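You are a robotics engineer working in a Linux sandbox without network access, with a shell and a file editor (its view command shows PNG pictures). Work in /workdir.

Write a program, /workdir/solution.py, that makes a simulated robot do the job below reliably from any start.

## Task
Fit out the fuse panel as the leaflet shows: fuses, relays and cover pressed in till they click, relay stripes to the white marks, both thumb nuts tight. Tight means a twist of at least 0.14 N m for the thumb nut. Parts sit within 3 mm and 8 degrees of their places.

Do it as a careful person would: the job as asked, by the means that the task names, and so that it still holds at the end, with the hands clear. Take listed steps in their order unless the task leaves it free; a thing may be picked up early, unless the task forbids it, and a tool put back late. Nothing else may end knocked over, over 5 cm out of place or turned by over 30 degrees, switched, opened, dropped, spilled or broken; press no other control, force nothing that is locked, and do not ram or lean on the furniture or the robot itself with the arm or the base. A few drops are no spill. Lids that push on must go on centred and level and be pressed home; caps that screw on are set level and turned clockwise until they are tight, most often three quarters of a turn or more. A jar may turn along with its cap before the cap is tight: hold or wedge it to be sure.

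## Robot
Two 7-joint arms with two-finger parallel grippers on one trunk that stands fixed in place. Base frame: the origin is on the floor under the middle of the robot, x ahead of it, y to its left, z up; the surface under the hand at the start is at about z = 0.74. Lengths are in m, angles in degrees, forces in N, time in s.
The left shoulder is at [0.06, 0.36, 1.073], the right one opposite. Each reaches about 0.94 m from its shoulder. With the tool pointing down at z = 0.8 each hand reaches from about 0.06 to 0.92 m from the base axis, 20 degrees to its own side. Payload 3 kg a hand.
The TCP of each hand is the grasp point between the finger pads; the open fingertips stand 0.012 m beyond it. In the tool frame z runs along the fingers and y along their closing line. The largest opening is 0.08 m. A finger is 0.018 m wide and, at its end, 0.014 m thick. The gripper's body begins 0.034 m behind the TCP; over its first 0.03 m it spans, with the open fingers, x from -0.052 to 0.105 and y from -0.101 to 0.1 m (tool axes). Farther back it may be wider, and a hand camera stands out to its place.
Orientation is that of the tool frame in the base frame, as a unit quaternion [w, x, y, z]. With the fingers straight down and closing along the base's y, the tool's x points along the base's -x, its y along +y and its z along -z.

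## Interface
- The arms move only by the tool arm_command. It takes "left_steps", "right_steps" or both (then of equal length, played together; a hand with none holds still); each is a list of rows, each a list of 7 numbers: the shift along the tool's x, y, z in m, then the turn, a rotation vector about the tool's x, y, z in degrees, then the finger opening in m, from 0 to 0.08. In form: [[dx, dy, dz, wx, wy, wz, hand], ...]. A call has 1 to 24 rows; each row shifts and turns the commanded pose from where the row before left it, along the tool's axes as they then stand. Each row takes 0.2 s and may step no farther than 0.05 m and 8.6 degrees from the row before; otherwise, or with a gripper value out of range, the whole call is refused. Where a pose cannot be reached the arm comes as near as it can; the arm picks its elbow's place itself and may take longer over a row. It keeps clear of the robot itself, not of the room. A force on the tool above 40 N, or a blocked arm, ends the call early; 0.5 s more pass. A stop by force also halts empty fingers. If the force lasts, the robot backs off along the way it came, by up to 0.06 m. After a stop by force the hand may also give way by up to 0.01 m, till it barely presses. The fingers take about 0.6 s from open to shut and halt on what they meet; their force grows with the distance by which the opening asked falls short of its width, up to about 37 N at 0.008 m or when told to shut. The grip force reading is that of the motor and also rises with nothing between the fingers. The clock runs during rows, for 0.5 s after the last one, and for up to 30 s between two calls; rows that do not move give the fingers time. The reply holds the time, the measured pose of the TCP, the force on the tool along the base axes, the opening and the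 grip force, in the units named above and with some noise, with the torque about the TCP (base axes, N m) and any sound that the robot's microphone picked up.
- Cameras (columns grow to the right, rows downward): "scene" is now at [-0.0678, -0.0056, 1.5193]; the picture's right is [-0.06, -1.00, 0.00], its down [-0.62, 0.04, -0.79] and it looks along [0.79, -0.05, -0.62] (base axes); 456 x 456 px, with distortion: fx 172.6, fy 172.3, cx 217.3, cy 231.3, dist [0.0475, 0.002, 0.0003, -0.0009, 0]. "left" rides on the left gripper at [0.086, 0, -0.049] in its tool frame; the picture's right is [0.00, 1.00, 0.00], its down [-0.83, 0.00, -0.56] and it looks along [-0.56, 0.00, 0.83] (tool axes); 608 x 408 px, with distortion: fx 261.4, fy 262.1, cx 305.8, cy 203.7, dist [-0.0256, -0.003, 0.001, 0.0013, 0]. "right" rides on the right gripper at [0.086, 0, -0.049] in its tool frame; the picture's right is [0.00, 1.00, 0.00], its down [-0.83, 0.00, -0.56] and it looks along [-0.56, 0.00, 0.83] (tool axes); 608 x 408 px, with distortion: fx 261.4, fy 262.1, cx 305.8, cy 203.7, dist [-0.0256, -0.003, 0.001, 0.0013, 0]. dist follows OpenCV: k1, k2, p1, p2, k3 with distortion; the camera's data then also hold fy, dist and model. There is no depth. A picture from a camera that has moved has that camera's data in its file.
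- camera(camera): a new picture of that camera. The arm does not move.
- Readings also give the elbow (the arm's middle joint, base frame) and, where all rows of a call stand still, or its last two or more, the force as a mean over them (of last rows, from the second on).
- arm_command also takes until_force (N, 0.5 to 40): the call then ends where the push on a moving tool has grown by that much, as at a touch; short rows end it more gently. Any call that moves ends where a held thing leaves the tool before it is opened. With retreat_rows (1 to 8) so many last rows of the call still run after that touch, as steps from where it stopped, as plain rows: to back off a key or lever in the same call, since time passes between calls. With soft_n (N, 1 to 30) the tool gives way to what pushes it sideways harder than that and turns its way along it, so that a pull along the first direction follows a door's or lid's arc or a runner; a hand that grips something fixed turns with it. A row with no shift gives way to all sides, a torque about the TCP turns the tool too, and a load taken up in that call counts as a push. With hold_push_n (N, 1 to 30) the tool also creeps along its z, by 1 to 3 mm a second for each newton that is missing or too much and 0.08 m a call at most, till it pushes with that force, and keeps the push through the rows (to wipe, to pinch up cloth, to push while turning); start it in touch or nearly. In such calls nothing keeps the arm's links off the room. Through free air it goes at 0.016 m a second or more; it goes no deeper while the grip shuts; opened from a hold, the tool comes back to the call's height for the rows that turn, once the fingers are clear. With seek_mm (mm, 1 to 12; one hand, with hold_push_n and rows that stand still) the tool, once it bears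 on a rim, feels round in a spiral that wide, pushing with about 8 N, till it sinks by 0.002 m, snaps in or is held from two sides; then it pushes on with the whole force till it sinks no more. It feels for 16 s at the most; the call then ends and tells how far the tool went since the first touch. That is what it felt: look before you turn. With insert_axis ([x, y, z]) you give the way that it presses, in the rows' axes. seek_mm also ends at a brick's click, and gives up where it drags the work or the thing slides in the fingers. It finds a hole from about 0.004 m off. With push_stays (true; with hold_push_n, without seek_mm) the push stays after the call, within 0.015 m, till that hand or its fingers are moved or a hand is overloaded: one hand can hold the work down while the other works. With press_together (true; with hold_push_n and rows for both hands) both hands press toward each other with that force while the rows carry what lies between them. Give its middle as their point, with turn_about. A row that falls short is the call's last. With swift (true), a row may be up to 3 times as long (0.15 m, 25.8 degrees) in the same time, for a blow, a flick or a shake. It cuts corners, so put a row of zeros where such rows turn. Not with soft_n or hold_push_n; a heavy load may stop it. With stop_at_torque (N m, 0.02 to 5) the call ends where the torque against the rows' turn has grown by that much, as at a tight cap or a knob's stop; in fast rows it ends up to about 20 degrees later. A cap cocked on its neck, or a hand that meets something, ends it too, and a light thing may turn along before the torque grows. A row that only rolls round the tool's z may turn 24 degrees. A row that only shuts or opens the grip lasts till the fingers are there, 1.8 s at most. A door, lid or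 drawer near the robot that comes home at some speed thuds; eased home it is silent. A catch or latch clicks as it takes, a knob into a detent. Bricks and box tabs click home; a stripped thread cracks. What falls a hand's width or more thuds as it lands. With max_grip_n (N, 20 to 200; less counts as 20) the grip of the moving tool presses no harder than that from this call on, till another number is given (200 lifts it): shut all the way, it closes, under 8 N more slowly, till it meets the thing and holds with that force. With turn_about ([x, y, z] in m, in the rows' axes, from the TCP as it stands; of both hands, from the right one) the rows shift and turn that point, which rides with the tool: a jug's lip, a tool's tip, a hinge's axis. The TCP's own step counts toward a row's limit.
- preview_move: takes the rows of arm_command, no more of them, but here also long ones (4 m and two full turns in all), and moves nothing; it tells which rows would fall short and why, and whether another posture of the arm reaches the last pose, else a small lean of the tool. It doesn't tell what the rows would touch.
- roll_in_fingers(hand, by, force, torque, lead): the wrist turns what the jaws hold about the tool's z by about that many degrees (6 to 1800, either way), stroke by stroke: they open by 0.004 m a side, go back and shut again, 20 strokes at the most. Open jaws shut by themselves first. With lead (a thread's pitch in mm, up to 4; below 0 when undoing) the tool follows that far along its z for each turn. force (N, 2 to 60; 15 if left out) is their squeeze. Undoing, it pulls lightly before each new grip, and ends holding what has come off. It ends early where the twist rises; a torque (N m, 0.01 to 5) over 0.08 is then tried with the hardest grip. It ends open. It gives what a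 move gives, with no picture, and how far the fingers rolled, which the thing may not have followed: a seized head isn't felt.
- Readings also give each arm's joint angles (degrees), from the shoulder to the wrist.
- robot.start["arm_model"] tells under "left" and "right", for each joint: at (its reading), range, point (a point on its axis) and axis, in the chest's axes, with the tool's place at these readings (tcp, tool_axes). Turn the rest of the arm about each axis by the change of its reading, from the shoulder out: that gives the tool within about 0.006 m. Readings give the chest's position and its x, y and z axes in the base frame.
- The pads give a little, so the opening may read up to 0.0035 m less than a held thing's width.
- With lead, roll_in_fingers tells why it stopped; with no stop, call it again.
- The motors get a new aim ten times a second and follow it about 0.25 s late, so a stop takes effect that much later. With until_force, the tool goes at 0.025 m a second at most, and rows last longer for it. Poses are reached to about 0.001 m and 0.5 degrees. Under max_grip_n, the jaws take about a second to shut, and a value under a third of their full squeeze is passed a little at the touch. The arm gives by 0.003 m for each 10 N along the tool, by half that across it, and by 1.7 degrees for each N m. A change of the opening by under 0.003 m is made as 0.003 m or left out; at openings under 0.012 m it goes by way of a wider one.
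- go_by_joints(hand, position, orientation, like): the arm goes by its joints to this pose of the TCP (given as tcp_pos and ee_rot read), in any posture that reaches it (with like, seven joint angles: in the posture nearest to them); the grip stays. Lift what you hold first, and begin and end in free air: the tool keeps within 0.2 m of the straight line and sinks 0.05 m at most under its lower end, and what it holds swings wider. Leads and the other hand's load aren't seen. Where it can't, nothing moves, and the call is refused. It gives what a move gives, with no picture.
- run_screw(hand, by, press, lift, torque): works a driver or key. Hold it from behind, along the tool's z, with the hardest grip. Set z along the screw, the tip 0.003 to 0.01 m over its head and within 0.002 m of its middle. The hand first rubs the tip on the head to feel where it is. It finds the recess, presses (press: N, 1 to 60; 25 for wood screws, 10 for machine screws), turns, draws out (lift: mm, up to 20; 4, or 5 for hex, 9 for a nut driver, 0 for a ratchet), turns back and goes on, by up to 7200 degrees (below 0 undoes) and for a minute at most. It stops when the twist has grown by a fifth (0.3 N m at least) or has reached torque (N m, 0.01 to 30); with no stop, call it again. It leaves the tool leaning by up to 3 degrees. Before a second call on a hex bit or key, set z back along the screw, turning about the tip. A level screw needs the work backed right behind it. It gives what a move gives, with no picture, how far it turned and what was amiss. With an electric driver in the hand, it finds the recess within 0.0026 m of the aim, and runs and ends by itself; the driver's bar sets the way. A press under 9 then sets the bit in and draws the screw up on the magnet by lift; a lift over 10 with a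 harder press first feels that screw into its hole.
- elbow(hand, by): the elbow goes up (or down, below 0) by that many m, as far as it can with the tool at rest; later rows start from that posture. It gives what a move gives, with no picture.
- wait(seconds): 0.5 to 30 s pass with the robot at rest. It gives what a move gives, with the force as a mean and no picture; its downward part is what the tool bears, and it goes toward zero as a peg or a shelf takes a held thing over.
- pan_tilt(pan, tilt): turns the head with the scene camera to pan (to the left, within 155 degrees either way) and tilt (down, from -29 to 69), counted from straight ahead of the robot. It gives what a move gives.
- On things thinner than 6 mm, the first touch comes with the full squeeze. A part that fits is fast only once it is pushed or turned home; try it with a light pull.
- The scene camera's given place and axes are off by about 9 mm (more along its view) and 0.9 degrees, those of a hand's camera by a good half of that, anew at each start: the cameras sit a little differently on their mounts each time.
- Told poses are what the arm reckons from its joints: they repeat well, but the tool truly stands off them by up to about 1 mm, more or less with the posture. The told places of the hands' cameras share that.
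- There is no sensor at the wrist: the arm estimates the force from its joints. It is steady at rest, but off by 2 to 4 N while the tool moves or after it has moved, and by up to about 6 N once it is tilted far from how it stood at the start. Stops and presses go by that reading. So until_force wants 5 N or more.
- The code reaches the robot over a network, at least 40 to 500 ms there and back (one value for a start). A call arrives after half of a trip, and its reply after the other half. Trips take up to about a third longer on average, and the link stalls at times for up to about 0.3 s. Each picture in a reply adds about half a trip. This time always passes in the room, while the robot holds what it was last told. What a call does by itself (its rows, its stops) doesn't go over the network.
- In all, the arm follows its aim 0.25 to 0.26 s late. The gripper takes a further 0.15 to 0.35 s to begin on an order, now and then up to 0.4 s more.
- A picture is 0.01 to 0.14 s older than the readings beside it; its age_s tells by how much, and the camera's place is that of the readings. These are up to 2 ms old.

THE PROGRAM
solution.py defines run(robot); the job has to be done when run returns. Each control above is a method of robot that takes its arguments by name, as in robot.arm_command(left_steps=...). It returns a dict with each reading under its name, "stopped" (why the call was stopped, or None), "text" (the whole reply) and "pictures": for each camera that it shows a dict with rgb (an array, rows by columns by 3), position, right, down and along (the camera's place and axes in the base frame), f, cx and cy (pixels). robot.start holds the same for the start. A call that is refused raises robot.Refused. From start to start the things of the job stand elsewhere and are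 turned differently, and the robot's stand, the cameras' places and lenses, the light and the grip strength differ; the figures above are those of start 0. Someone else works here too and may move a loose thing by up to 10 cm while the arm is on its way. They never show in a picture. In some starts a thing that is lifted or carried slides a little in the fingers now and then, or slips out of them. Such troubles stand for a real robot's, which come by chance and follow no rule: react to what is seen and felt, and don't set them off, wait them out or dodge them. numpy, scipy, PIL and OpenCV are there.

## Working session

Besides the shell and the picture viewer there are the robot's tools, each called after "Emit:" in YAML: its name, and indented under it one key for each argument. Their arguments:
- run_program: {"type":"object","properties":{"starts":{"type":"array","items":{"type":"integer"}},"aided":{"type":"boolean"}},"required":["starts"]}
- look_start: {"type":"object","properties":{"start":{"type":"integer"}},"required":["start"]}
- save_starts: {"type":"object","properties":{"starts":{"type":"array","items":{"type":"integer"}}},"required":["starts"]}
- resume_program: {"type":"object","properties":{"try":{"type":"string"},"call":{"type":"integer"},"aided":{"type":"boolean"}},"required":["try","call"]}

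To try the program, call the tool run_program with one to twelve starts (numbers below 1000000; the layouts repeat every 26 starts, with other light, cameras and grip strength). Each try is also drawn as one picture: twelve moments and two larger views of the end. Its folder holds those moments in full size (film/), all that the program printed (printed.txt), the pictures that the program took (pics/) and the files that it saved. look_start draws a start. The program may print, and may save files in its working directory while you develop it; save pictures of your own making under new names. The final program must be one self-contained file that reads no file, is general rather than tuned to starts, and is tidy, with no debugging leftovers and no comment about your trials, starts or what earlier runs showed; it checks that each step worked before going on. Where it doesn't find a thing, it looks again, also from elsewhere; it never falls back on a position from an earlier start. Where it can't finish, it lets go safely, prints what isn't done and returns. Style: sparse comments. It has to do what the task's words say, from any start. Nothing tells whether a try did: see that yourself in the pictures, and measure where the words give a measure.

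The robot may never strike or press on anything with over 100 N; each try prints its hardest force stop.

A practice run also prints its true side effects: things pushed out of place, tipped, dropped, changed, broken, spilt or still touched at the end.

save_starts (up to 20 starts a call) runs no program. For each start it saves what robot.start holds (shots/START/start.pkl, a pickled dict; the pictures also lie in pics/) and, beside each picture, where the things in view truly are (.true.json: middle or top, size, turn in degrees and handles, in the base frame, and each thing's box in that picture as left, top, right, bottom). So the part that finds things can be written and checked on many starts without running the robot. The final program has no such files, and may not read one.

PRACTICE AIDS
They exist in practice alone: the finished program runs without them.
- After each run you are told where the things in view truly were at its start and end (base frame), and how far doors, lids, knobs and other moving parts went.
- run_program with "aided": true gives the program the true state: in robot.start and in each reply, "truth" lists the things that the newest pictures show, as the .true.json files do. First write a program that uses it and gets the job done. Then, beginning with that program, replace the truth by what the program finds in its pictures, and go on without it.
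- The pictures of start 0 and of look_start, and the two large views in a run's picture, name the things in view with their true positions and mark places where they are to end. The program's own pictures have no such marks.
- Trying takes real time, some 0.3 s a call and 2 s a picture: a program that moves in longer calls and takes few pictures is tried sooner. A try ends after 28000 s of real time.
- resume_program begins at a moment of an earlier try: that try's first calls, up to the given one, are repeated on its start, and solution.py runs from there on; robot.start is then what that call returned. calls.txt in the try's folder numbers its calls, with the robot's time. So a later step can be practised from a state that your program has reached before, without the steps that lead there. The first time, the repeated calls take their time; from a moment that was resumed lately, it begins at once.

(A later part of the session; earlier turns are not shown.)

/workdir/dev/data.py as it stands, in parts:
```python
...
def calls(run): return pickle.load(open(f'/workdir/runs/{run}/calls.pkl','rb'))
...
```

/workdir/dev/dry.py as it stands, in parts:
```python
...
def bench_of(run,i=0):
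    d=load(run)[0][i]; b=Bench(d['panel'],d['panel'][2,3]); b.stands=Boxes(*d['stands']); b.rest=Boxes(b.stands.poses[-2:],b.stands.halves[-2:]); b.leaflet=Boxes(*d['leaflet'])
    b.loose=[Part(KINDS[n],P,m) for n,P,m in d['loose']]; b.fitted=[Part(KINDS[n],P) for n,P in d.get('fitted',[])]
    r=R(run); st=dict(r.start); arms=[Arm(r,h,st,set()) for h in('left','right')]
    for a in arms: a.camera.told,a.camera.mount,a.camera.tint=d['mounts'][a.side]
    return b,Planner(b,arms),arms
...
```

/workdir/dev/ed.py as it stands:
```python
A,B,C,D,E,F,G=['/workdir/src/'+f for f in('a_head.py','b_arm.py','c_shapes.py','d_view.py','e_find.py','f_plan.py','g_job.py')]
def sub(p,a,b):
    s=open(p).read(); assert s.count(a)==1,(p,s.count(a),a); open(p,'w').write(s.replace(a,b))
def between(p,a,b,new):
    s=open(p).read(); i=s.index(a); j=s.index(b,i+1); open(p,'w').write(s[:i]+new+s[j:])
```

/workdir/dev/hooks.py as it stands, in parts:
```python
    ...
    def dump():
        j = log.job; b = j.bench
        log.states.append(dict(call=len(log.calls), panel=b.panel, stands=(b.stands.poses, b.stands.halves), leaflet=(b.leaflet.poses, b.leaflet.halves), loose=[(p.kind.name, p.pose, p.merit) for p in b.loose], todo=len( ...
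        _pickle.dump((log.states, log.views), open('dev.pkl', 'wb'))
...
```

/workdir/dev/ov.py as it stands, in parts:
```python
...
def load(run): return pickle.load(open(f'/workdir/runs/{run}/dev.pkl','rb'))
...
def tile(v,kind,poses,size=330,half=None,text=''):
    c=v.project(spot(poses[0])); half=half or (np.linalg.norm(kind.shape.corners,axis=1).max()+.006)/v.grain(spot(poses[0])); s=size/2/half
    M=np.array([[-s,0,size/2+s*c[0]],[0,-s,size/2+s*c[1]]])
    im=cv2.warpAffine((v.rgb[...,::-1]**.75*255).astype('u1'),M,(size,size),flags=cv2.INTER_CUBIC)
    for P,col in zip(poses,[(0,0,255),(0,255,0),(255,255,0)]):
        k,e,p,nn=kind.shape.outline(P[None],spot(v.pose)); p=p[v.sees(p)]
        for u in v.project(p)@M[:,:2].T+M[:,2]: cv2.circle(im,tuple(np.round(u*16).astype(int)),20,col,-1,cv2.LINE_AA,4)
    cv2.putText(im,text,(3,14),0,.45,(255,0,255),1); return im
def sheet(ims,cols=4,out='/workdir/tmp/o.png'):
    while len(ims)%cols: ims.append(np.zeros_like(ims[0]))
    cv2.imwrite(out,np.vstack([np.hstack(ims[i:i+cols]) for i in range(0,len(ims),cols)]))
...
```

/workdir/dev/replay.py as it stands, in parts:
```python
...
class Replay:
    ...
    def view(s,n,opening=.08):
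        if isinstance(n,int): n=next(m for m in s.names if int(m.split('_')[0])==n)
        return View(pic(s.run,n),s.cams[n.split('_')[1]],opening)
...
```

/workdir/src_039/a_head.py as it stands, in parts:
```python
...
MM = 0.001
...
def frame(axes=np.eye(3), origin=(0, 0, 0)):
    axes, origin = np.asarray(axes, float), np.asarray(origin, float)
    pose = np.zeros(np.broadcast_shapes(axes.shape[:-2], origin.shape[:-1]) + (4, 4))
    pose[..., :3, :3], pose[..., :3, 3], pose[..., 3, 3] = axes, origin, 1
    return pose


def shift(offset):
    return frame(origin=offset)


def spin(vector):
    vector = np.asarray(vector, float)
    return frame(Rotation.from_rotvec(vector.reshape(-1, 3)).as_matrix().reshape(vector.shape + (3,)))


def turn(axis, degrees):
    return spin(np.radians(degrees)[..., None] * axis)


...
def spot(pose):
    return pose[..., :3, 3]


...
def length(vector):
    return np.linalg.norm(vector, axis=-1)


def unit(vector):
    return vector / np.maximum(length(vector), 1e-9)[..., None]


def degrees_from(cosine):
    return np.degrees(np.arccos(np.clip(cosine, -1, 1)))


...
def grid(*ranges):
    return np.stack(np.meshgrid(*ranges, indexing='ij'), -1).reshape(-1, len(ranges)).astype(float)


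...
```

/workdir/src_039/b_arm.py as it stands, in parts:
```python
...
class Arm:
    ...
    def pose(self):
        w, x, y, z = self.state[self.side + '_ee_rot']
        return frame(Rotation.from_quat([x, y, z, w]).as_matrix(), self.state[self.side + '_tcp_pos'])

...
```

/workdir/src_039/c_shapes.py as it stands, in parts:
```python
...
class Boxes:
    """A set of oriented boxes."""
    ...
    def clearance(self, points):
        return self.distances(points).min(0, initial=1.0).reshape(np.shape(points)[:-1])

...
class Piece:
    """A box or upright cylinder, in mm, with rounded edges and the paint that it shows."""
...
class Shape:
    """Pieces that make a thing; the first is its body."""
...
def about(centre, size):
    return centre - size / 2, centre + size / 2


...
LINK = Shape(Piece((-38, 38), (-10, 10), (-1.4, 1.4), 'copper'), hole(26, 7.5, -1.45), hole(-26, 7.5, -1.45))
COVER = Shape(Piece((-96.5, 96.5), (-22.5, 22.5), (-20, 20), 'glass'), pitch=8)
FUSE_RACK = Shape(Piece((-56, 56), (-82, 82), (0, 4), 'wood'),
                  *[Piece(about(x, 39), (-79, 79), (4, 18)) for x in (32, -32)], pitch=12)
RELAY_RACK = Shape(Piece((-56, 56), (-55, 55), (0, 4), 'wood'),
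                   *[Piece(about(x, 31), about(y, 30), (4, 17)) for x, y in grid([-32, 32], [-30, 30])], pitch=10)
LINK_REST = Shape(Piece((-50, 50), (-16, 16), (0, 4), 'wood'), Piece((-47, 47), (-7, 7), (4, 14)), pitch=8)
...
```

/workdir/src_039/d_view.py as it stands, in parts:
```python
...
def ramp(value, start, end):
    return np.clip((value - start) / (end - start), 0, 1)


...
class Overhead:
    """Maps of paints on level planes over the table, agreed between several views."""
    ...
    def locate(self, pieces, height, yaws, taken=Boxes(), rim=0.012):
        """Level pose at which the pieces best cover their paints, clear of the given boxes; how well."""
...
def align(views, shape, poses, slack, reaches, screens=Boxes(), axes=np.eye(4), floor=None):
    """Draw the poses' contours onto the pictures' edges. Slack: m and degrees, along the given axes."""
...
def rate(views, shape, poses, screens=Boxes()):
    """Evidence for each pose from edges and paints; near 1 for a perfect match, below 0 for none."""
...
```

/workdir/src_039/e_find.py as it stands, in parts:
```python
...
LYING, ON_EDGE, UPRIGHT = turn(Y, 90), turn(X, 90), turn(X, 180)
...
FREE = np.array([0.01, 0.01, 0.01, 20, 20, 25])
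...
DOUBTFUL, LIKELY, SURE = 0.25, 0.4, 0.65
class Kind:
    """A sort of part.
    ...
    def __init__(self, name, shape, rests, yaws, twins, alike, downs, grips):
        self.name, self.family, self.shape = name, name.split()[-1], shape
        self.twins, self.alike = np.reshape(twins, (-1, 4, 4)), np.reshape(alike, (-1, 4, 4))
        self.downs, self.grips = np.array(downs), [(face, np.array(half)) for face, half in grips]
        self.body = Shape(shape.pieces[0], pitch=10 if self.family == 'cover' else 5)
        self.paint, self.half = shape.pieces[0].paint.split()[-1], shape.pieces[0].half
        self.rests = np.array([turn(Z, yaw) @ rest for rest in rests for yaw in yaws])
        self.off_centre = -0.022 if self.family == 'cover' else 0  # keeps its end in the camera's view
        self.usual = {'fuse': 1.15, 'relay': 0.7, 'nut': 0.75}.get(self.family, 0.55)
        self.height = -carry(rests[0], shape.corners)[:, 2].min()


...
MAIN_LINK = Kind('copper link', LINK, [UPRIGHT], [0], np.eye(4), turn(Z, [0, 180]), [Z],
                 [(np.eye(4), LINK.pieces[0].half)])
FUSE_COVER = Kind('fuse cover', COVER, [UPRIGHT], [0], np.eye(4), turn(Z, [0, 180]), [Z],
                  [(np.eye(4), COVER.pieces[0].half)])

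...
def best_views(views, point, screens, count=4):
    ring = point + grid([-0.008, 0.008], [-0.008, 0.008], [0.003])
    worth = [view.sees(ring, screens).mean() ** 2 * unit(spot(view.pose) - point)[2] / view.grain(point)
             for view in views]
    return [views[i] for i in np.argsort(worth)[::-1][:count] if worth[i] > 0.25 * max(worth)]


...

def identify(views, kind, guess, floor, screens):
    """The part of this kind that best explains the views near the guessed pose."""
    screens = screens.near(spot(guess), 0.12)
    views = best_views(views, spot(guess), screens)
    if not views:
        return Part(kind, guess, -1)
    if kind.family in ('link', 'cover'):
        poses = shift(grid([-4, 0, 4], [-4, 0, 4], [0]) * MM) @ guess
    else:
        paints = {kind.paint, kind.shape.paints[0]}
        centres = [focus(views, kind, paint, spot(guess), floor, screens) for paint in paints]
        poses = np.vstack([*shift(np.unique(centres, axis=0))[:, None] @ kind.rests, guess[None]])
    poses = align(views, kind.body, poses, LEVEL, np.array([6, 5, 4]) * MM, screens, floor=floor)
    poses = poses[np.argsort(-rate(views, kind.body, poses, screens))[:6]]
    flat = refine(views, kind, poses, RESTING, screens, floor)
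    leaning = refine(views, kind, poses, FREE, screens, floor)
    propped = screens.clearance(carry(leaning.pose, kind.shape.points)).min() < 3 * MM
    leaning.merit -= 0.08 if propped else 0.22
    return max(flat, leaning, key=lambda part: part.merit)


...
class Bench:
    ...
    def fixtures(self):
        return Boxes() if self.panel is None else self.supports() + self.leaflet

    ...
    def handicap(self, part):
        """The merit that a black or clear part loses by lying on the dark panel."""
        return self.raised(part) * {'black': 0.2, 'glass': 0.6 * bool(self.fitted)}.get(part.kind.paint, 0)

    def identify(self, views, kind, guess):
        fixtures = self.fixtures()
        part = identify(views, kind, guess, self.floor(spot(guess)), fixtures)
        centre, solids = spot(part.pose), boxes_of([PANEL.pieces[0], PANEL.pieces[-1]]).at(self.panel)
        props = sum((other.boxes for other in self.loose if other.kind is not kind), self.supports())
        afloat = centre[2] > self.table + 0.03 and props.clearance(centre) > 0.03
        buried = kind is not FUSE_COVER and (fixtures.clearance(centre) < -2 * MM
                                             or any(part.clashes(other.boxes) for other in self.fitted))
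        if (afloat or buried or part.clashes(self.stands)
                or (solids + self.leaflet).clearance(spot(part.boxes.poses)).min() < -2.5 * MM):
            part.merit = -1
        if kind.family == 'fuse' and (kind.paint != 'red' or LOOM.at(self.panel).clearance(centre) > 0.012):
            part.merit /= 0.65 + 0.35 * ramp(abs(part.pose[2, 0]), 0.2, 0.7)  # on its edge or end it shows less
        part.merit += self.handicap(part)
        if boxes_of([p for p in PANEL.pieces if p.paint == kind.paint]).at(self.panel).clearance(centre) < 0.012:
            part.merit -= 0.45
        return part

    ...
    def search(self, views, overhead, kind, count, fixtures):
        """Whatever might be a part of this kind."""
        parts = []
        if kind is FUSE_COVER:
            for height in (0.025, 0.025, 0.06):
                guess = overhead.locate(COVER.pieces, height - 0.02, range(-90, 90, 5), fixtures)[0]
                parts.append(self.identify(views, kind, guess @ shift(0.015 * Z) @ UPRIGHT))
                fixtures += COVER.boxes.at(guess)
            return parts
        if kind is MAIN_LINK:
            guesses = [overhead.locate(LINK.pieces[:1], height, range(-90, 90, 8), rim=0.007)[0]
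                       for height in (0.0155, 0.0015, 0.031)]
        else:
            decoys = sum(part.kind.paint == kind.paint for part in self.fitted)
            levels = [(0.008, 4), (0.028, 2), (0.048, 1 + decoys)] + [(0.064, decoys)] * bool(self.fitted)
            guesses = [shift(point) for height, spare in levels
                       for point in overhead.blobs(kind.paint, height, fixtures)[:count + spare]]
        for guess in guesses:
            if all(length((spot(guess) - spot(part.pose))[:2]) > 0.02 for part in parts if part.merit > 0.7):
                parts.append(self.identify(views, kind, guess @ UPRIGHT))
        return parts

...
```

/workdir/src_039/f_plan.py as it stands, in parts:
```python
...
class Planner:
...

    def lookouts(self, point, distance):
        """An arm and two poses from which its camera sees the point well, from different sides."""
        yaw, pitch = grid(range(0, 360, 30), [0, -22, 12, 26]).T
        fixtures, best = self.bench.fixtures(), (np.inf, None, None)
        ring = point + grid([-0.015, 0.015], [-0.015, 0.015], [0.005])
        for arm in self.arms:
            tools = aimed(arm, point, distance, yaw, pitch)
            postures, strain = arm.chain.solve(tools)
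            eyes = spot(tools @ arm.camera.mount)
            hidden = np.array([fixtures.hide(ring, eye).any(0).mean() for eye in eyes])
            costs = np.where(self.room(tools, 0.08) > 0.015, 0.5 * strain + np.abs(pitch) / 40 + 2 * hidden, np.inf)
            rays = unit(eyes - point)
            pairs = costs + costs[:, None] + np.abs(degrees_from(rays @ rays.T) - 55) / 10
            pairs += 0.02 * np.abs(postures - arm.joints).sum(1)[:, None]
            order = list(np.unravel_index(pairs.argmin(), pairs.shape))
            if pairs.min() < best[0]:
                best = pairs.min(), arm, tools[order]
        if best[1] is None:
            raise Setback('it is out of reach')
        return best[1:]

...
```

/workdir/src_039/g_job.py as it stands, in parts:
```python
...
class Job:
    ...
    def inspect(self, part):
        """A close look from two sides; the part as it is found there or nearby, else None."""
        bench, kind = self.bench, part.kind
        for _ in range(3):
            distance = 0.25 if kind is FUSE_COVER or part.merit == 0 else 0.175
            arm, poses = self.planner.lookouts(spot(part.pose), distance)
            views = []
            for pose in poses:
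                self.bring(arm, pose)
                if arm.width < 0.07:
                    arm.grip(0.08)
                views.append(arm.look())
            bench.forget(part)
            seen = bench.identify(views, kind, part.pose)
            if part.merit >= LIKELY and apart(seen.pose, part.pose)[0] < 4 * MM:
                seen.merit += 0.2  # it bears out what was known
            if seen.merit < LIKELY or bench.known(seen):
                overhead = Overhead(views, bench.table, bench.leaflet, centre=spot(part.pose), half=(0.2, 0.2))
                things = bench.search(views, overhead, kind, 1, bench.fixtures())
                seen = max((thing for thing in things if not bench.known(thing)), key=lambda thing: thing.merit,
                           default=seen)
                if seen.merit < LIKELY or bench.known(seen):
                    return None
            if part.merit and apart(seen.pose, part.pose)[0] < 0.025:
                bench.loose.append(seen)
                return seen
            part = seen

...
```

View /workdir/tmp/o.png

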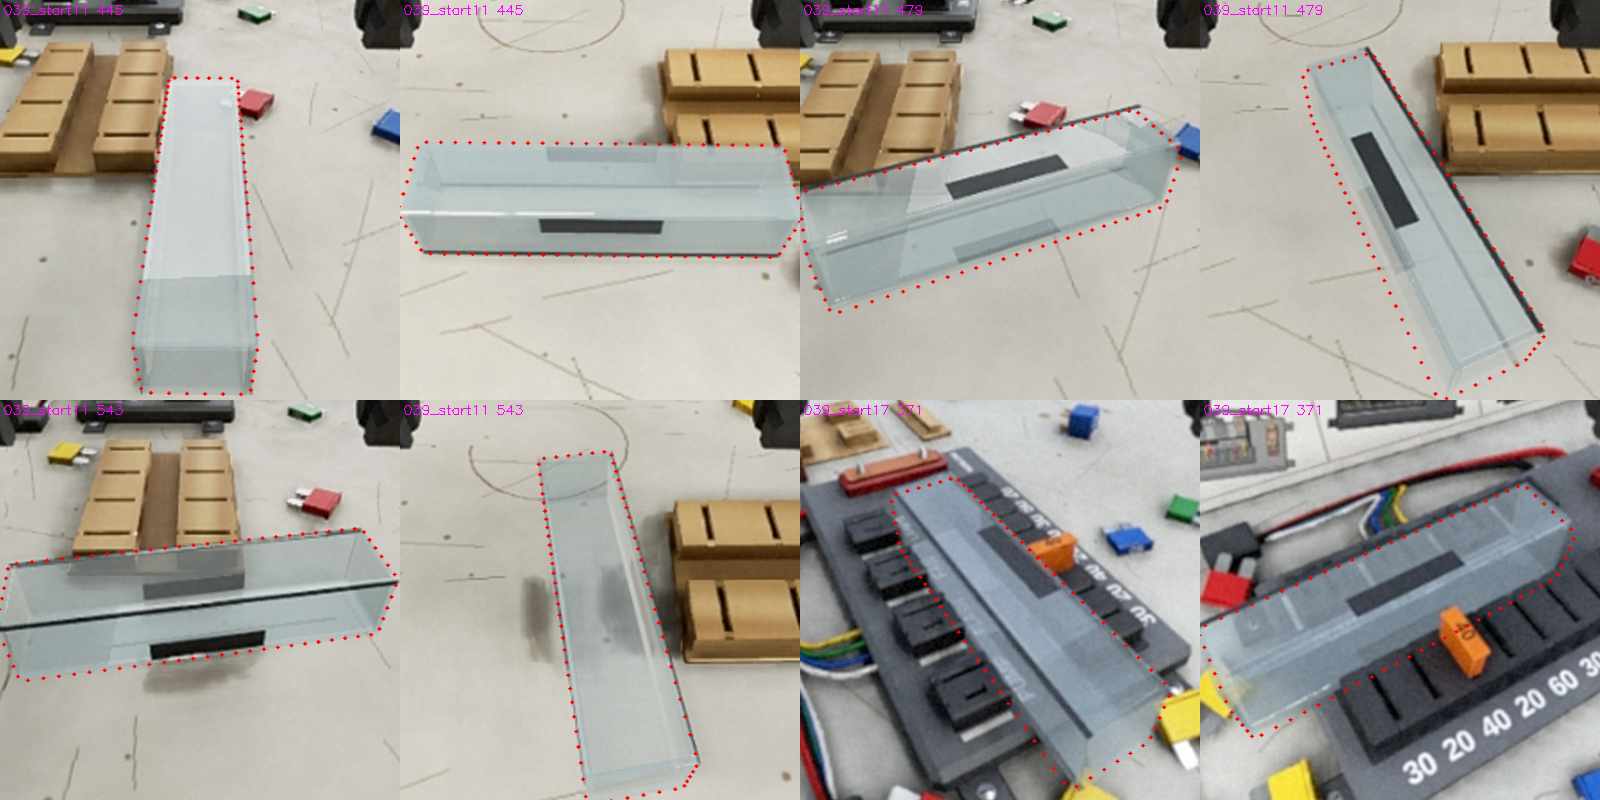

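View /workdir/tmp/o28.png

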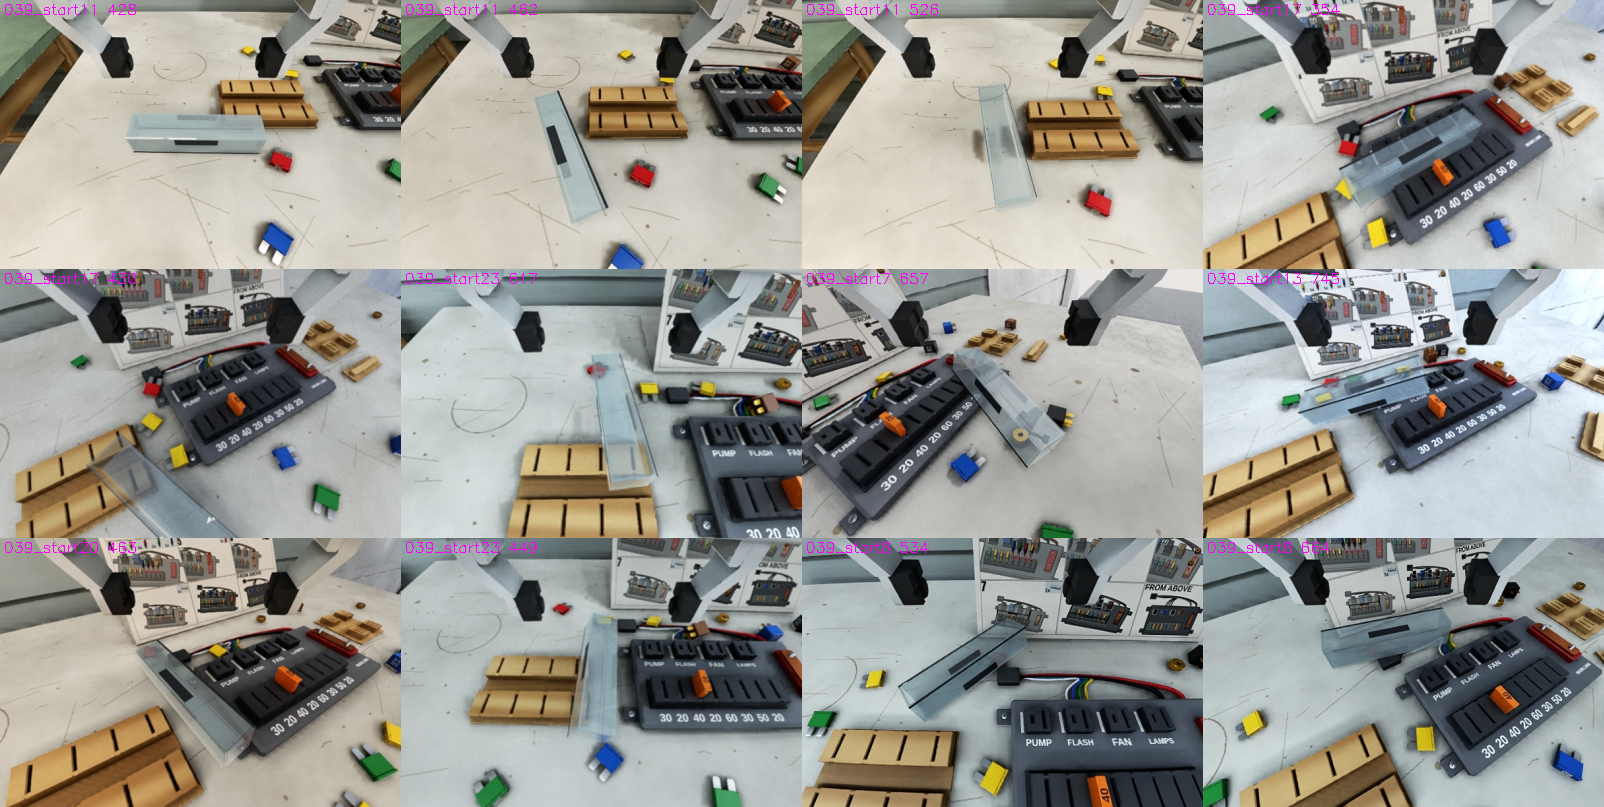

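View /workdir/tmp/u.png

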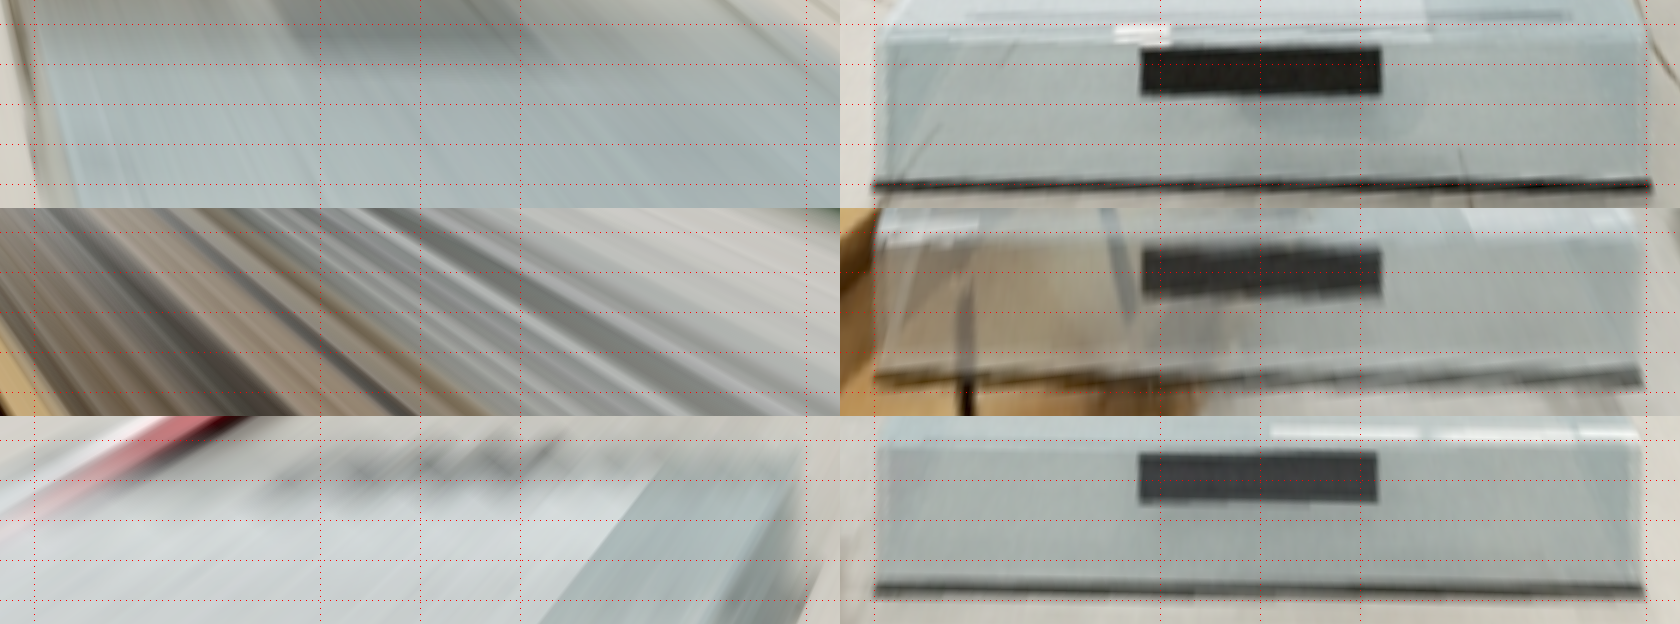

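```bash
cd /workdir; cat > dev/cv.py <<'E'
"""cv.py: cases for finding a dropped cover (first close look after a drop, and surveys), cached"""
from dry import *
import re,os
def cases():
    out=[]
    for f in sorted(glob.glob('/workdir/runs/039*/trace.txt')):
        run=f.split('/')[-2]; cs=calls(run); L=open(f).read().split('\n')
        D=[int(m[1]) for l in L if (m:=re.match(r'\[(\d+)\] !! FORCED DROP .*cover',l))]
        for d,nxt in zip(D,D[1:]+[len(cs)]):
            touch=next((int(m[1]) for l in L if (m:=re.match(r'\[(\d+)\] >> (pick|drag) ',l)) and int(m[1])>d),len(cs))
            t=next((t for c in cs[d+6:touch+8] if c['call']=='camera' for t in c.get('truth',[]) if t['name']=='fuse cover'),None)
            m=next(m for l in L if (m:=re.match(r'\[(\d+)\] >> inspect <fuse cover m\S+ (\[.*?\]) z(\[.*?\]) x(\[.*?\])',l)) and int(m[1])>d)
            z,x=unit(np.array(eval(m[3]))),unit(np.array(eval(m[4]))); y=unit(np.cross(z,x)); prior=frame(np.c_[np.cross(y,z),y,z],np.array(eval(m[2]))*MM)
            ns=[c['n'] for c in cs[int(m[1]):] if 'n' in c][:2]
            out.append(dict(run=run,d=d,kind='close',ns=ns,prior=prior,t=t,call=int(m[1])))
            s=next((int(m[1]) for l in L if (m:=re.match(r'\[(\d+)\] >> survey',l)) and d<int(m[1])<touch),None)
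            if s:
                e=next(int(m[1]) for l in L if (m:=re.match(r'\[(\d+)\]\s+stock',l)) and int(m[1])>s)
                out.append(dict(run=run,d=d,kind='survey',ns=[c['n'] for c in cs[s:e] if 'n' in c],t=t,call=s))
    return out
if __name__=='__main__':
    C=cases(); pickle.dump(C,open('/workdir/tmp/cv.pkl','wb'))
    for c in C: print(c['run'],c['d'],c['kind'],len(c['ns']),c['t'] and (c['t']['centre'],c['t']['yaw'],c['t']['tilt']))
E
dev/py dev/cv.py
cat > dev/cv2.py <<'E'
"""cv2.py [close|survey] [filters]: redo the cover search on the cached cases"""
from dry import *
C=pickle.load(open('/workdir/tmp/cv.pkl','rb')); ims=[]
for c in C:
    tag=f"{c['run'][9:]}@{c['d']}"
    if c['kind']!=sys.argv[1] or sys.argv[2:] and tag not in sys.argv[2:]: continue
    run=c['run']; S,V=load(run); b=bench_of(run,max([0]+[i for i,s in enumerate(S) if s['call']<=c['call']]))[0]
    b.loose=[p for p in b.loose if p.kind is not FUSE_COVER]
    views=[view(run,n,S) for n in c['ns']]; t0=time.time(); kind=FUSE_COVER
    if c['kind']=='close':
        seen=b.identify(views,kind,c['prior']); first=seen.merit
        if seen.merit<LIKELY:
            oh=Overhead(views,b.table,b.leaflet,centre=spot(c['prior']),half=(.2,.2))
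            seen=max(b.search(views,oh,kind,1,b.fixtures()),key=lambda p:p.merit)
    else:
        first=0; seen=max(b.search(views,Overhead(views,b.table,b.leaflet),kind,1,b.fixtures()),key=lambda p:p.merit)
    t=c['t']; tl=degrees_from(-seen.pose[2,2])
    print(tag,f'first {first:.2f} m{seen.merit:.2f} h{b.handicap(seen):.1f}',np.round(spot(seen.pose)*1e3),f'tilt {tl:.0f}',t and f"true {t['tilt']} e{length(spot(seen.pose)-t['centre'])*1e3:.0f}",f'{time.time()-t0:.1f}s',flush=True)
    for v in (views if len(views)==2 else best_views(views,spot(seen.pose),Boxes(),2)): ims.append(tile(v,kind,[seen.pose],size=260,text=f'{tag} {seen.merit:.2f}'))
sheet(ims,6)
E
dev/py dev/cv2.py close
```

```text
039_start11 394 close 2 ([0.592, 0.279, 0.776], 62.0, 12)
039_start11 428 close 2 ([0.566, 0.46, 0.76], -91.0, 0)
039_start11 462 close 2 ([0.558, 0.442, 0.763], 23.0, 90)
039_start11 526 close 2 ([0.617, 0.46, 0.76], 9.0, 180)
039_start11 560 close 2 ([0.606, 0.228, 0.762], -8.0, 175)
039_start13 745 close 2 None
039_start13 745 survey 18 None
039_start17 354 close 2 ([0.672, 0.121, 0.782], -89.0, 86)
039_start17 430 close 2 ([0.559, 0.246, 0.773], -157.0, 172)
039_start17 430 survey 18 ([0.559, 0.246, 0.773], -157.0, 172)
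039_start20 463 close 2 None
039_start20 568 close 2 None
039_start20 568 survey 18 None
039_start20 662 close 2 None
039_start20 662 survey 16 None
039_start20 886 close 2 None
039_start20 913 close 2 None
039_start23 449 close 2 ([0.665, 0.243, 0.768], 177.0, 25)
039_start23 485 close 2 ([0.657, 0.218, 0.768], -172.0, 25)
039_start23 617 close 2 ([0.738, 0.294, 0.775], -172.0, 176)
039_start23 617 survey 18 ([0.738, 0.294, 0.775], -172.0, 176)
039_start7 657 close 2 ([0.552, -0.051, 0.78], -24.0, 15)
039_start8 500 close 2 ([0.768, 0.097, 0.777], -17.0, 92)
039_start8 534 close 2 ([0.792, 0.144, 0.768], 132.0, 167)
039_start8 569 close 2 ([0.787, 0.137, 0.769], 142.0, 168)
039_start8 569 survey 18 ([0.787, 0.137, 0.769], 142.0, 168)
039_start8 664 close 2 ([0.8, 0.077, 0.777], -104.0, 90)
039_start8 664 survey 16 ([0.8, 0.077, 0.777], -104.0, 90)
039_start8 883 close 2 ([0.594, 0.119, 0.77], -165.0, 11)Traceback (most recent call last):
  File "/workdir/dev/cv2.py", line 2, in <module>
    from dry import *
  File "/workdir/dev/dry.py", line 2, in <module>
    from acc import *
  File "/workdir/dev/acc.py", line 2, in <module>
    from ov import *
  File "/workdir/dev/ov.py", line 2, in <module>
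    from data import *
  File "/workdir/dev/data.py", line 1, in <module>
    import pickle,glob,sys,numpy as np,cv2,time
  File "/workdir/dev/cv2.py", line 3, in <module>
    C=pickle.load(open('/workdir/tmp/cv.pkl','rb')); ims=[]
      ^^^^^^
NameError: name 'pickle' is not defined. Did you forget to import 'pickle'?
```

```bash
cd /workdir; mv dev/cv2.py dev/cov.py; rm -rf dev/__pycache__/cv2*; time dev/py dev/cov.py close; cp tmp/o.png tmp/o1.png; dev/py dev/cov.py survey
```

```text
11@394 first 0.65 m0.65 h0.0 [593. 279. 776.] tilt 11 true 12 e1 0.1s
11@428 first 1.27 m1.27 h0.0 [566. 461. 760.] tilt 0 true 0 e1 0.1s
11@462 first -1.00 m0.72 h0.0 [556. 444. 761.] tilt 0 true 90 e4 0.8s
11@526 first 1.15 m1.15 h0.0 [617. 460. 760.] tilt 0 true 180 e1 0.1s
11@560 first 0.04 m1.23 h0.0 [605. 228. 762.] tilt 6 true 175 e1 0.8s
13@745 first -0.20 m0.33 h0.0 [712. 137. 793.] tilt 9 None 0.8s
17@354 first -0.01 m1.06 h0.6 [670. 119. 778.] tilt 0 true 86 e5 0.8s
17@430 first -0.38 m0.48 h0.0 [530. 232. 760.] tilt 0 true 172 e35 0.8s
20@463 first -0.45 m0.65 h0.0 [695. 124. 765.] tilt 16 None 0.8s
20@568 first -1.00 m0.37 h0.0 [784. 170. 764.] tilt 12 None 0.8s
20@662 first -1.00 m0.35 h0.0 [793. 241. 767.] tilt 4 None 0.7s
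20@886 first 0.44 m0.44 h0.6 [605. -35. 777.] tilt 0 None 0.1s
20@913 first -0.39 m0.56 h0.0 [722. 202. 773.] tilt 9 None 0.7s
23@449 first -1.00 m0.68 h0.0 [668. 237. 759.] tilt 5 true 25 e11 0.8s
23@485 first 0.34 m0.65 h0.0 [657. 220. 760.] tilt 0 true 25 e8 0.8s
23@617 first -0.32 m0.45 h0.0 [776. 294. 760.] tilt 0 true 176 e41 0.8s
7@657 first -1.00 m0.55 h0.0 [545. -58. 766.] tilt 11 true 15 e17 0.8s
8@500 first -0.48 m0.42 h0.0 [769. 101. 760.] tilt 0 true 92 e17 0.8s
8@534 first -0.60 m0.60 h0.0 [795. 151. 760.] tilt 0 true 167 e11 0.8s
8@569 first -1.00 m0.28 h0.0 [789. 139. 760.] tilt 0 true 168 e9 0.8s
8@664 first -1.15 m0.54 h0.0 [793.  80. 784.] tilt 5 true 90 e10 0.8s
8@883 first -0.28 m0.98 h0.0 [594. 119. 770.] tilt 9 true 11 e1 0.8s
13@745 first 0.00 m-0.03 h0.0 [740. 208. 760.] tilt 0 None 3.7s
17@430 first 0.00 m0.13 h0.0 [ 941. -210.  766.] tilt 14 true 172 e595 3.5s
20@568 first 0.00 m0.43 h0.0 [783. 168. 765.] tilt 12 None 3.4s
20@662 first 0.00 m0.31 h0.0 [774. 233. 760.] tilt 0 None 3.1s
23@617 first 0.00 m-0.75 h0.0 [778. 336. 760.] tilt 0 true 176 e60 3.5s
8@569 first 0.00 m0.47 h0.0 [791. 145. 760.] tilt 0 true 168 e12 3.5s
8@664 first 0.00 m0.43 h0.0 [799.  83. 782.] tilt 13 true 90 e8 3.3s
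real	0m18.502s
user	0m18.554s
sys	0m0.125s
```

```bash
cd /workdir; cat > tmp/e1.py <<'E'
import sys; sys.path.insert(0,'/workdir/dev')
from ed import *
sub(C,"""COVER = Shape(Piece((-96.5, 96.5), (-22.5, 22.5), (-20, 20), 'glass'), pitch=8)
""","""COVER = Shape(Piece((-96.5, 96.5), (-22.5, 22.5), (-20, 20), 'glass'),
              *[Piece(about(0, size), about(y, 0.5), zs, 'glossy black')
                for y in (22.6, -22.6) for size, zs in ((60, (-15.5, -3)), (193, (18.3, 20)))], pitch=8)
COVER.areas[COVER.face_owner > 0] *= 3
""")
sub(E,"""FUSE_COVER = Kind('fuse cover', COVER, [UPRIGHT], [0], np.eye(4), turn(Z, [0, 180]), [Z],
""","""FUSE_COVER = Kind('fuse cover', COVER, [UPRIGHT], [0], turn(X, [0, 90, 180, 270]), turn(Z, [0, 180]), [Z],
""")
sub(E,"""def identify(views, kind, guess, floor, screens):
""","""def roam(views, kind, guess, floor, screens):
    \"\"\"The poses that fit best among chance variants of the guess, slid along, tipped and rolled.\"\"\"
    chance, poses = np.random.default_rng(0), guess[None]
    for spread in (1, 0.6, 0.3):
        steps = spread * chance.normal(size=(120, 6)) * [0.022, 0.007, 0.007, 0.35, 0.14, 0.05]
        tries = shift(np.abs(steps[:, 2:3]) * Z * (spread == 1)) @ np.resize(poses, (120, 4, 4)) @ shift(steps[:, :3]) @ spin(steps[:, 3:])
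        tries = align(views, kind.body, tries, FREE, np.array([7, 5, 4, 3]) * MM, screens, floor=floor)
        tries = tries[np.argsort(-rate(views, kind.body, tries, screens))[:20]]
        tries = align(views, kind.shape, tries[:, None] @ kind.twins, FREE, np.array([3, 2, 2]) * MM, screens, floor=floor)
        poses = np.vstack([poses, tries])
        poses = poses[np.argsort(-rate(views, kind.shape, poses, screens))[:8]]
    return poses


def identify(views, kind, guess, floor, screens):
""")
sub(E,"""    if kind.family in ('link', 'cover'):
        poses""","""    if kind is FUSE_COVER:
        poses = roam(views, kind, guess, floor, screens)
    elif kind is MAIN_LINK:
        poses""")
sub(E,"overhead.locate(COVER.pieces, ","overhead.locate(COVER.pieces[:1], ")
E
python3 tmp/e1.py; time dev/py dev/cov.py close; cp tmp/o.png tmp/o1.png; dev/py dev/cov.py survey
```

```text
11@394 first 0.86 m0.86 h0.0 [593. 279. 776.] tilt 11 true 12 e1 2.9s
11@428 first 1.65 m1.65 h0.0 [566. 461. 760.] tilt 0 true 0 e1 2.7s
11@462 first -0.24 m2.09 h0.0 [557. 443. 763.] tilt 90 true 90 e1 11.2s
11@526 first 1.85 m1.85 h0.0 [617. 461. 760.] tilt 180 true 180 e1 2.9s
11@560 first 0.33 m1.78 h0.0 [605. 228. 761.] tilt 174 true 175 e1 13.3s
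13@745 first 0.22 m0.35 h0.0 [741. 153. 770.] tilt 13 None 12.4s
17@354 first 1.63 m1.63 h0.6 [670. 119. 780.] tilt 87 true 86 e3 3.9s
17@430 first -0.06 m-1.00 h0.0 [561. 247. 775.] tilt 171 true 172 e3 10.4s
20@463 first -1.00 m1.08 h0.0 [695. 124. 762.] tilt 90 None 13.3s
20@568 first -0.69 m1.18 h0.0 [784. 169. 764.] tilt 169 None 12.3s
20@662 first -1.00 m-1.00 h0.0 [756. 234. 770.] tilt 174 None 10.9s
20@886 first 1.02 m1.02 h0.6 [608. -34. 793.] tilt 171 None 3.2s
20@913 first -0.14 m1.75 h0.0 [716. 202. 776.] tilt 90 None 9.7s
23@449 first -0.15 m1.16 h0.0 [666. 242. 768.] tilt 25 true 25 e1 11.5s
23@485 first 0.95 m0.95 h0.0 [657. 217. 767.] tilt 154 true 25 e1 3.1s
23@617 first -1.00 m-1.00 h0.0 [739. 292. 774.] tilt 176 true 176 e2 11.3s
7@657 first -1.00 m-1.00 h0.0 [551. -50. 780.] tilt 16 true 15 e1 11.4s
8@500 first 0.52 m0.52 h0.6 [723.  52. 763.] tilt 90 true 92 e65 3.5s
8@534 first -1.00 m2.06 h0.0 [791. 145. 769.] tilt 165 true 167 e2 12.9s
8@569 first 2.23 m2.23 h0.0 [787. 138. 770.] tilt 169 true 168 e1 2.9s
8@664 first -0.39 m2.12 h0.0 [800.  78. 778.] tilt 91 true 90 e1 12.5s
8@883 first -0.40 m1.31 h0.0 [594. 119. 769.] tilt 171 true 11 e1 11.8s
13@745 first 0.00 m0.82 h0.0 [712. 135. 787.] tilt 164 None 15.6s
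17@430 first 0.00 m-1.00 h0.0 [ 906. -199.  774.] tilt 63 true 172 e564 14.2s
20@568 first 0.00 m1.17 h0.0 [783. 168. 765.] tilt 168 None 14.9s
20@662 first 0.00 m-1.00 h0.0 [756. 233. 772.] tilt 173 None 11.5s
23@617 first 0.00 m-1.00 h0.0 [738. 293. 776.] tilt 176 true 176 e2 15.3s
8@569 first 0.00 m1.53 h0.0 [787. 138. 769.] tilt 165 true 168 e1 15.0s
8@664 first 0.00 m0.97 h0.0 [803.  78. 773.] tilt 101 true 90 e5 13.8s
real	3m13.761s
user	5m39.739s
sys	0m6.644s
```

```bash
cd /workdir; cat > tmp/e1.py <<'E'
import sys; sys.path.insert(0,'/workdir/dev')
from ed import *
sub(E,"props.clearance(centre) > 0.03\n","props.clearance(centre) > max(0.03, kind.half[0])\n")
E
python3 tmp/e1.py; sed -i 's/size=260/size=int(os.environ.get("SZ",260))/; s/^from dry import \*/from dry import *\nimport os/; s/sheet(ims,6)/sheet(ims,1600\/\/int(os.environ.get("SZ",260)))/' dev/cov.py; SZ=400 dev/py dev/cov.py close 23@485 8@883 20@886 13@745 8@500 20@463
```

```text
13@745 first 0.22 m0.35 h0.0 [741. 153. 770.] tilt 13 None 11.4s
20@463 first -1.00 m1.08 h0.0 [695. 124. 762.] tilt 90 None 12.1s
20@886 first 1.02 m1.02 h0.6 [608. -34. 793.] tilt 171 None 2.8s
23@485 first 0.95 m0.95 h0.0 [657. 217. 767.] tilt 154 true 25 e1 3.0s
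8@500 first 0.52 m0.52 h0.6 [723.  52. 763.] tilt 90 true 92 e65 3.2s
8@883 first -0.05 m1.31 h0.0 [594. 119. 769.] tilt 171 true 11 e1 10.8s
```

View /workdir/tmp/o.png

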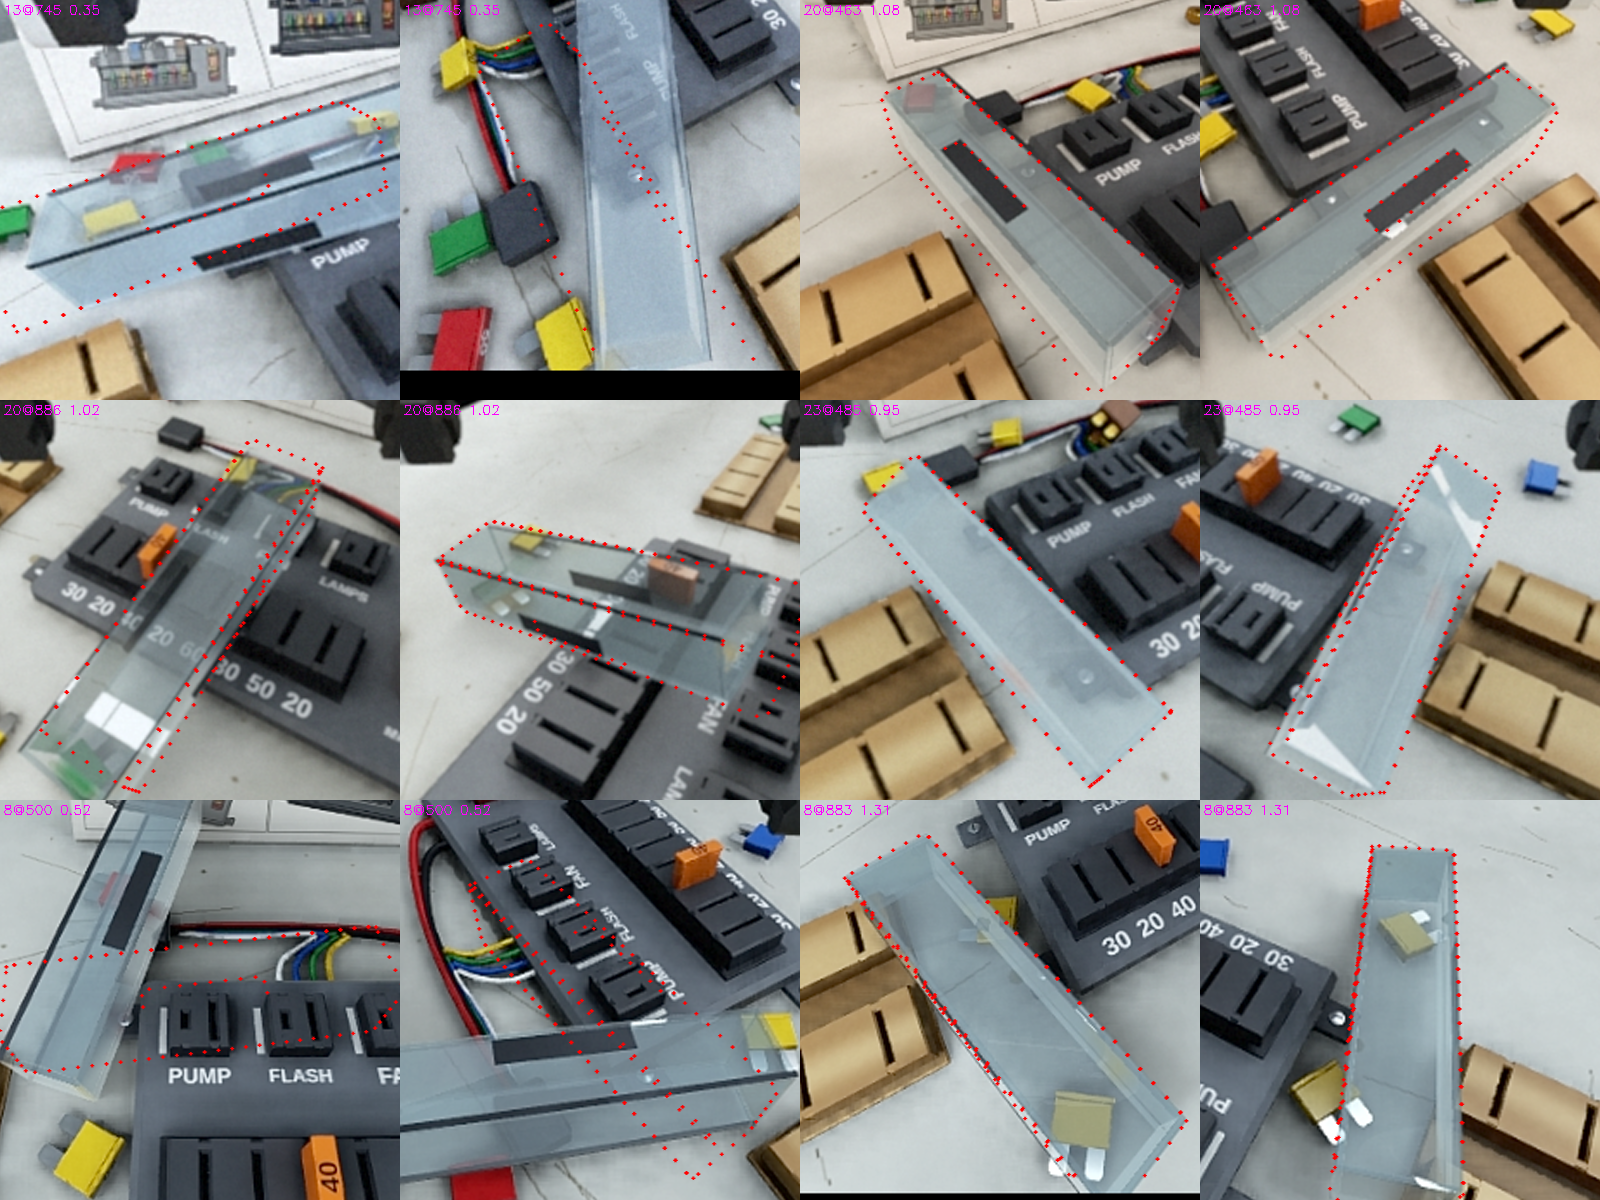

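```bash
cd /workdir; cat > tmp/e1.py <<'E'
import sys; sys.path.insert(0,'/workdir/dev')
from ed import *
between(E,"def roam(","def identify(",'''def roam(views, kind, guess, floor, screens):
    """The poses that fit best among chance variants of the guess: slid along, tipped and rolled."""
    def best(shape, poses, reaches, count):
        poses = align(views, shape, poses, FREE, np.array(reaches) * MM, screens, floor=floor)
        return poses[np.argsort(-rate(views, shape, poses, screens))[:count]]

    chance, poses = np.random.default_rng(0), shift(np.outer([0, 0.006, 0.012], Z)) @ guess
    for spread in (1, 0.6, 0.3):
        steps = spread * chance.normal(size=(100, 6)) * [0.022, 0.007, 0.007, 0.35, 0.14, 0.07]
        tries = best(kind.body, np.resize(poses, (100, 4, 4)) @ shift(steps[:, :3]) @ spin(steps[:, 3:]), [7, 5, 3], 12)
        poses = best(kind.shape, np.vstack([poses, *tries[:, None] @ kind.twins]), [3, 2], 8)
    return poses


''')
sub(E,"{'fuse': 1.15, 'relay': 0.7, 'nut': 0.75}.get(self.family, 0.55)","{'fuse': 1.15, 'relay': 0.7, 'link': 0.55}.get(self.family, 0.75)")
sub(E,"'glass': 0.6 * bool","'glass': 0.3 * bool")
between(F,"    def lookouts(self, point, distance):","        fixtures, best =",'''    def lookouts(self, part, distance):
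        """An arm and two poses from which its camera sees the part well, from different sides."""
        point, (yaw, pitch) = spot(part.pose), grid(range(0, 360, 30), [0, -22, 12, 26]).T
''')
sub(F,"""            pairs += 0.02 * np.abs(postures - arm.joints).sum(1)[:, None]
""","""            pairs += 0.02 * np.abs(postures - arm.joints).sum(1)[:, None]
            if part.kind is FUSE_COVER:  # the strips on its sides tell which way up it lies
                sideways = np.abs(rays @ np.cross(part.pose[:3, 0], Z))
                pairs += 4 * ramp(np.maximum(sideways, sideways[:, None]), 0.55, 0.2)
""")
sub(G,"self.planner.lookouts(spot(part.pose), distance)","self.planner.lookouts(part, distance)")
E
python3 tmp/e1.py; (dev/py dev/cov.py close > tmp/c1.txt &  dev/py dev/cov.py survey > tmp/c2.txt; wait); cat tmp/c1.txt tmp/c2.txt; cat dev/py
```

```text
11@394 first 0.61 m0.61 h0.0 [593. 279. 776.] tilt 11 true 12 e1 2.1s
11@428 first 1.21 m1.21 h0.0 [566. 461. 760.] tilt 0 true 0 e1 2.6s
11@462 first -0.32 m1.53 h0.0 [557. 443. 763.] tilt 90 true 90 e1 11.2s
11@526 first 1.35 m1.35 h0.0 [617. 461. 760.] tilt 180 true 180 e1 2.8s
11@560 first 0.09 m1.29 h0.0 [605. 228. 761.] tilt 174 true 175 e1 12.0s
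13@745 first 0.21 m0.23 h0.0 [744. 156. 764.] tilt 176 None 14.1s
17@354 first 0.97 m0.97 h0.3 [671. 120. 780.] tilt 90 true 86 e3 4.1s
17@430 first -0.25 m0.28 h0.0 [561. 247. 776.] tilt 171 true 172 e4 10.9s
20@463 first -1.00 m0.79 h0.0 [695. 124. 762.] tilt 90 None 12.1s
20@568 first -0.37 m0.80 h0.0 [784. 169. 764.] tilt 169 None 11.5s
20@662 first 0.78 m0.78 h0.0 [756. 234. 770.] tilt 174 None 2.3s
20@886 first 0.37 m0.60 h0.3 [632. -38. 800.] tilt 166 None 10.3s
20@913 first -0.27 m1.26 h0.0 [716. 202. 776.] tilt 90 None 10.1s
23@449 first -1.00 m0.83 h0.0 [666. 242. 767.] tilt 25 true 25 e1 12.9s
23@485 first 0.67 m0.67 h0.0 [657. 217. 767.] tilt 154 true 25 e1 3.1s
23@617 first 0.62 m0.62 h0.0 [739. 292. 774.] tilt 176 true 176 e2 1.6s
7@657 first 1.21 m1.21 h0.0 [551. -50. 780.] tilt 16 true 15 e1 1.6s
8@500 first 0.25 m1.50 h0.0 [768.  97. 777.] tilt 94 true 92 e0 7.4s
8@534 first 0.00 m1.50 h0.0 [791. 145. 769.] tilt 165 true 167 e2 6.7s
8@569 first 1.62 m1.62 h0.0 [787. 138. 770.] tilt 169 true 168 e1 1.6s
8@664 first -0.30 m1.53 h0.0 [800.  78. 778.] tilt 91 true 90 e1 7.1s
8@883 first -0.24 m0.94 h0.0 [594. 119. 769.] tilt 171 true 11 e1 7.1s
13@745 first 0.00 m0.34 h0.0 [722. 158. 782.] tilt 166 None 16.8s
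17@430 first 0.00 m0.72 h0.0 [560. 246. 774.] tilt 172 true 172 e1 17.3s
20@568 first 0.00 m0.79 h0.0 [783. 168. 765.] tilt 168 None 15.1s
20@662 first 0.00 m0.48 h0.0 [778. 237. 769.] tilt 174 None 14.5s
23@617 first 0.00 m0.91 h0.0 [738. 293. 776.] tilt 176 true 176 e2 19.3s
8@569 first 0.00 m1.17 h0.0 [787. 138. 769.] tilt 166 true 168 e1 20.2s
8@664 first 0.00 m0.08 h0.0 [819.  80. 763.] tilt 90 true 90 e23 16.3s
#!/bin/sh
PYTHONPATH=/workdir/dev:$PYTHONPATH exec python3 "$@"
```

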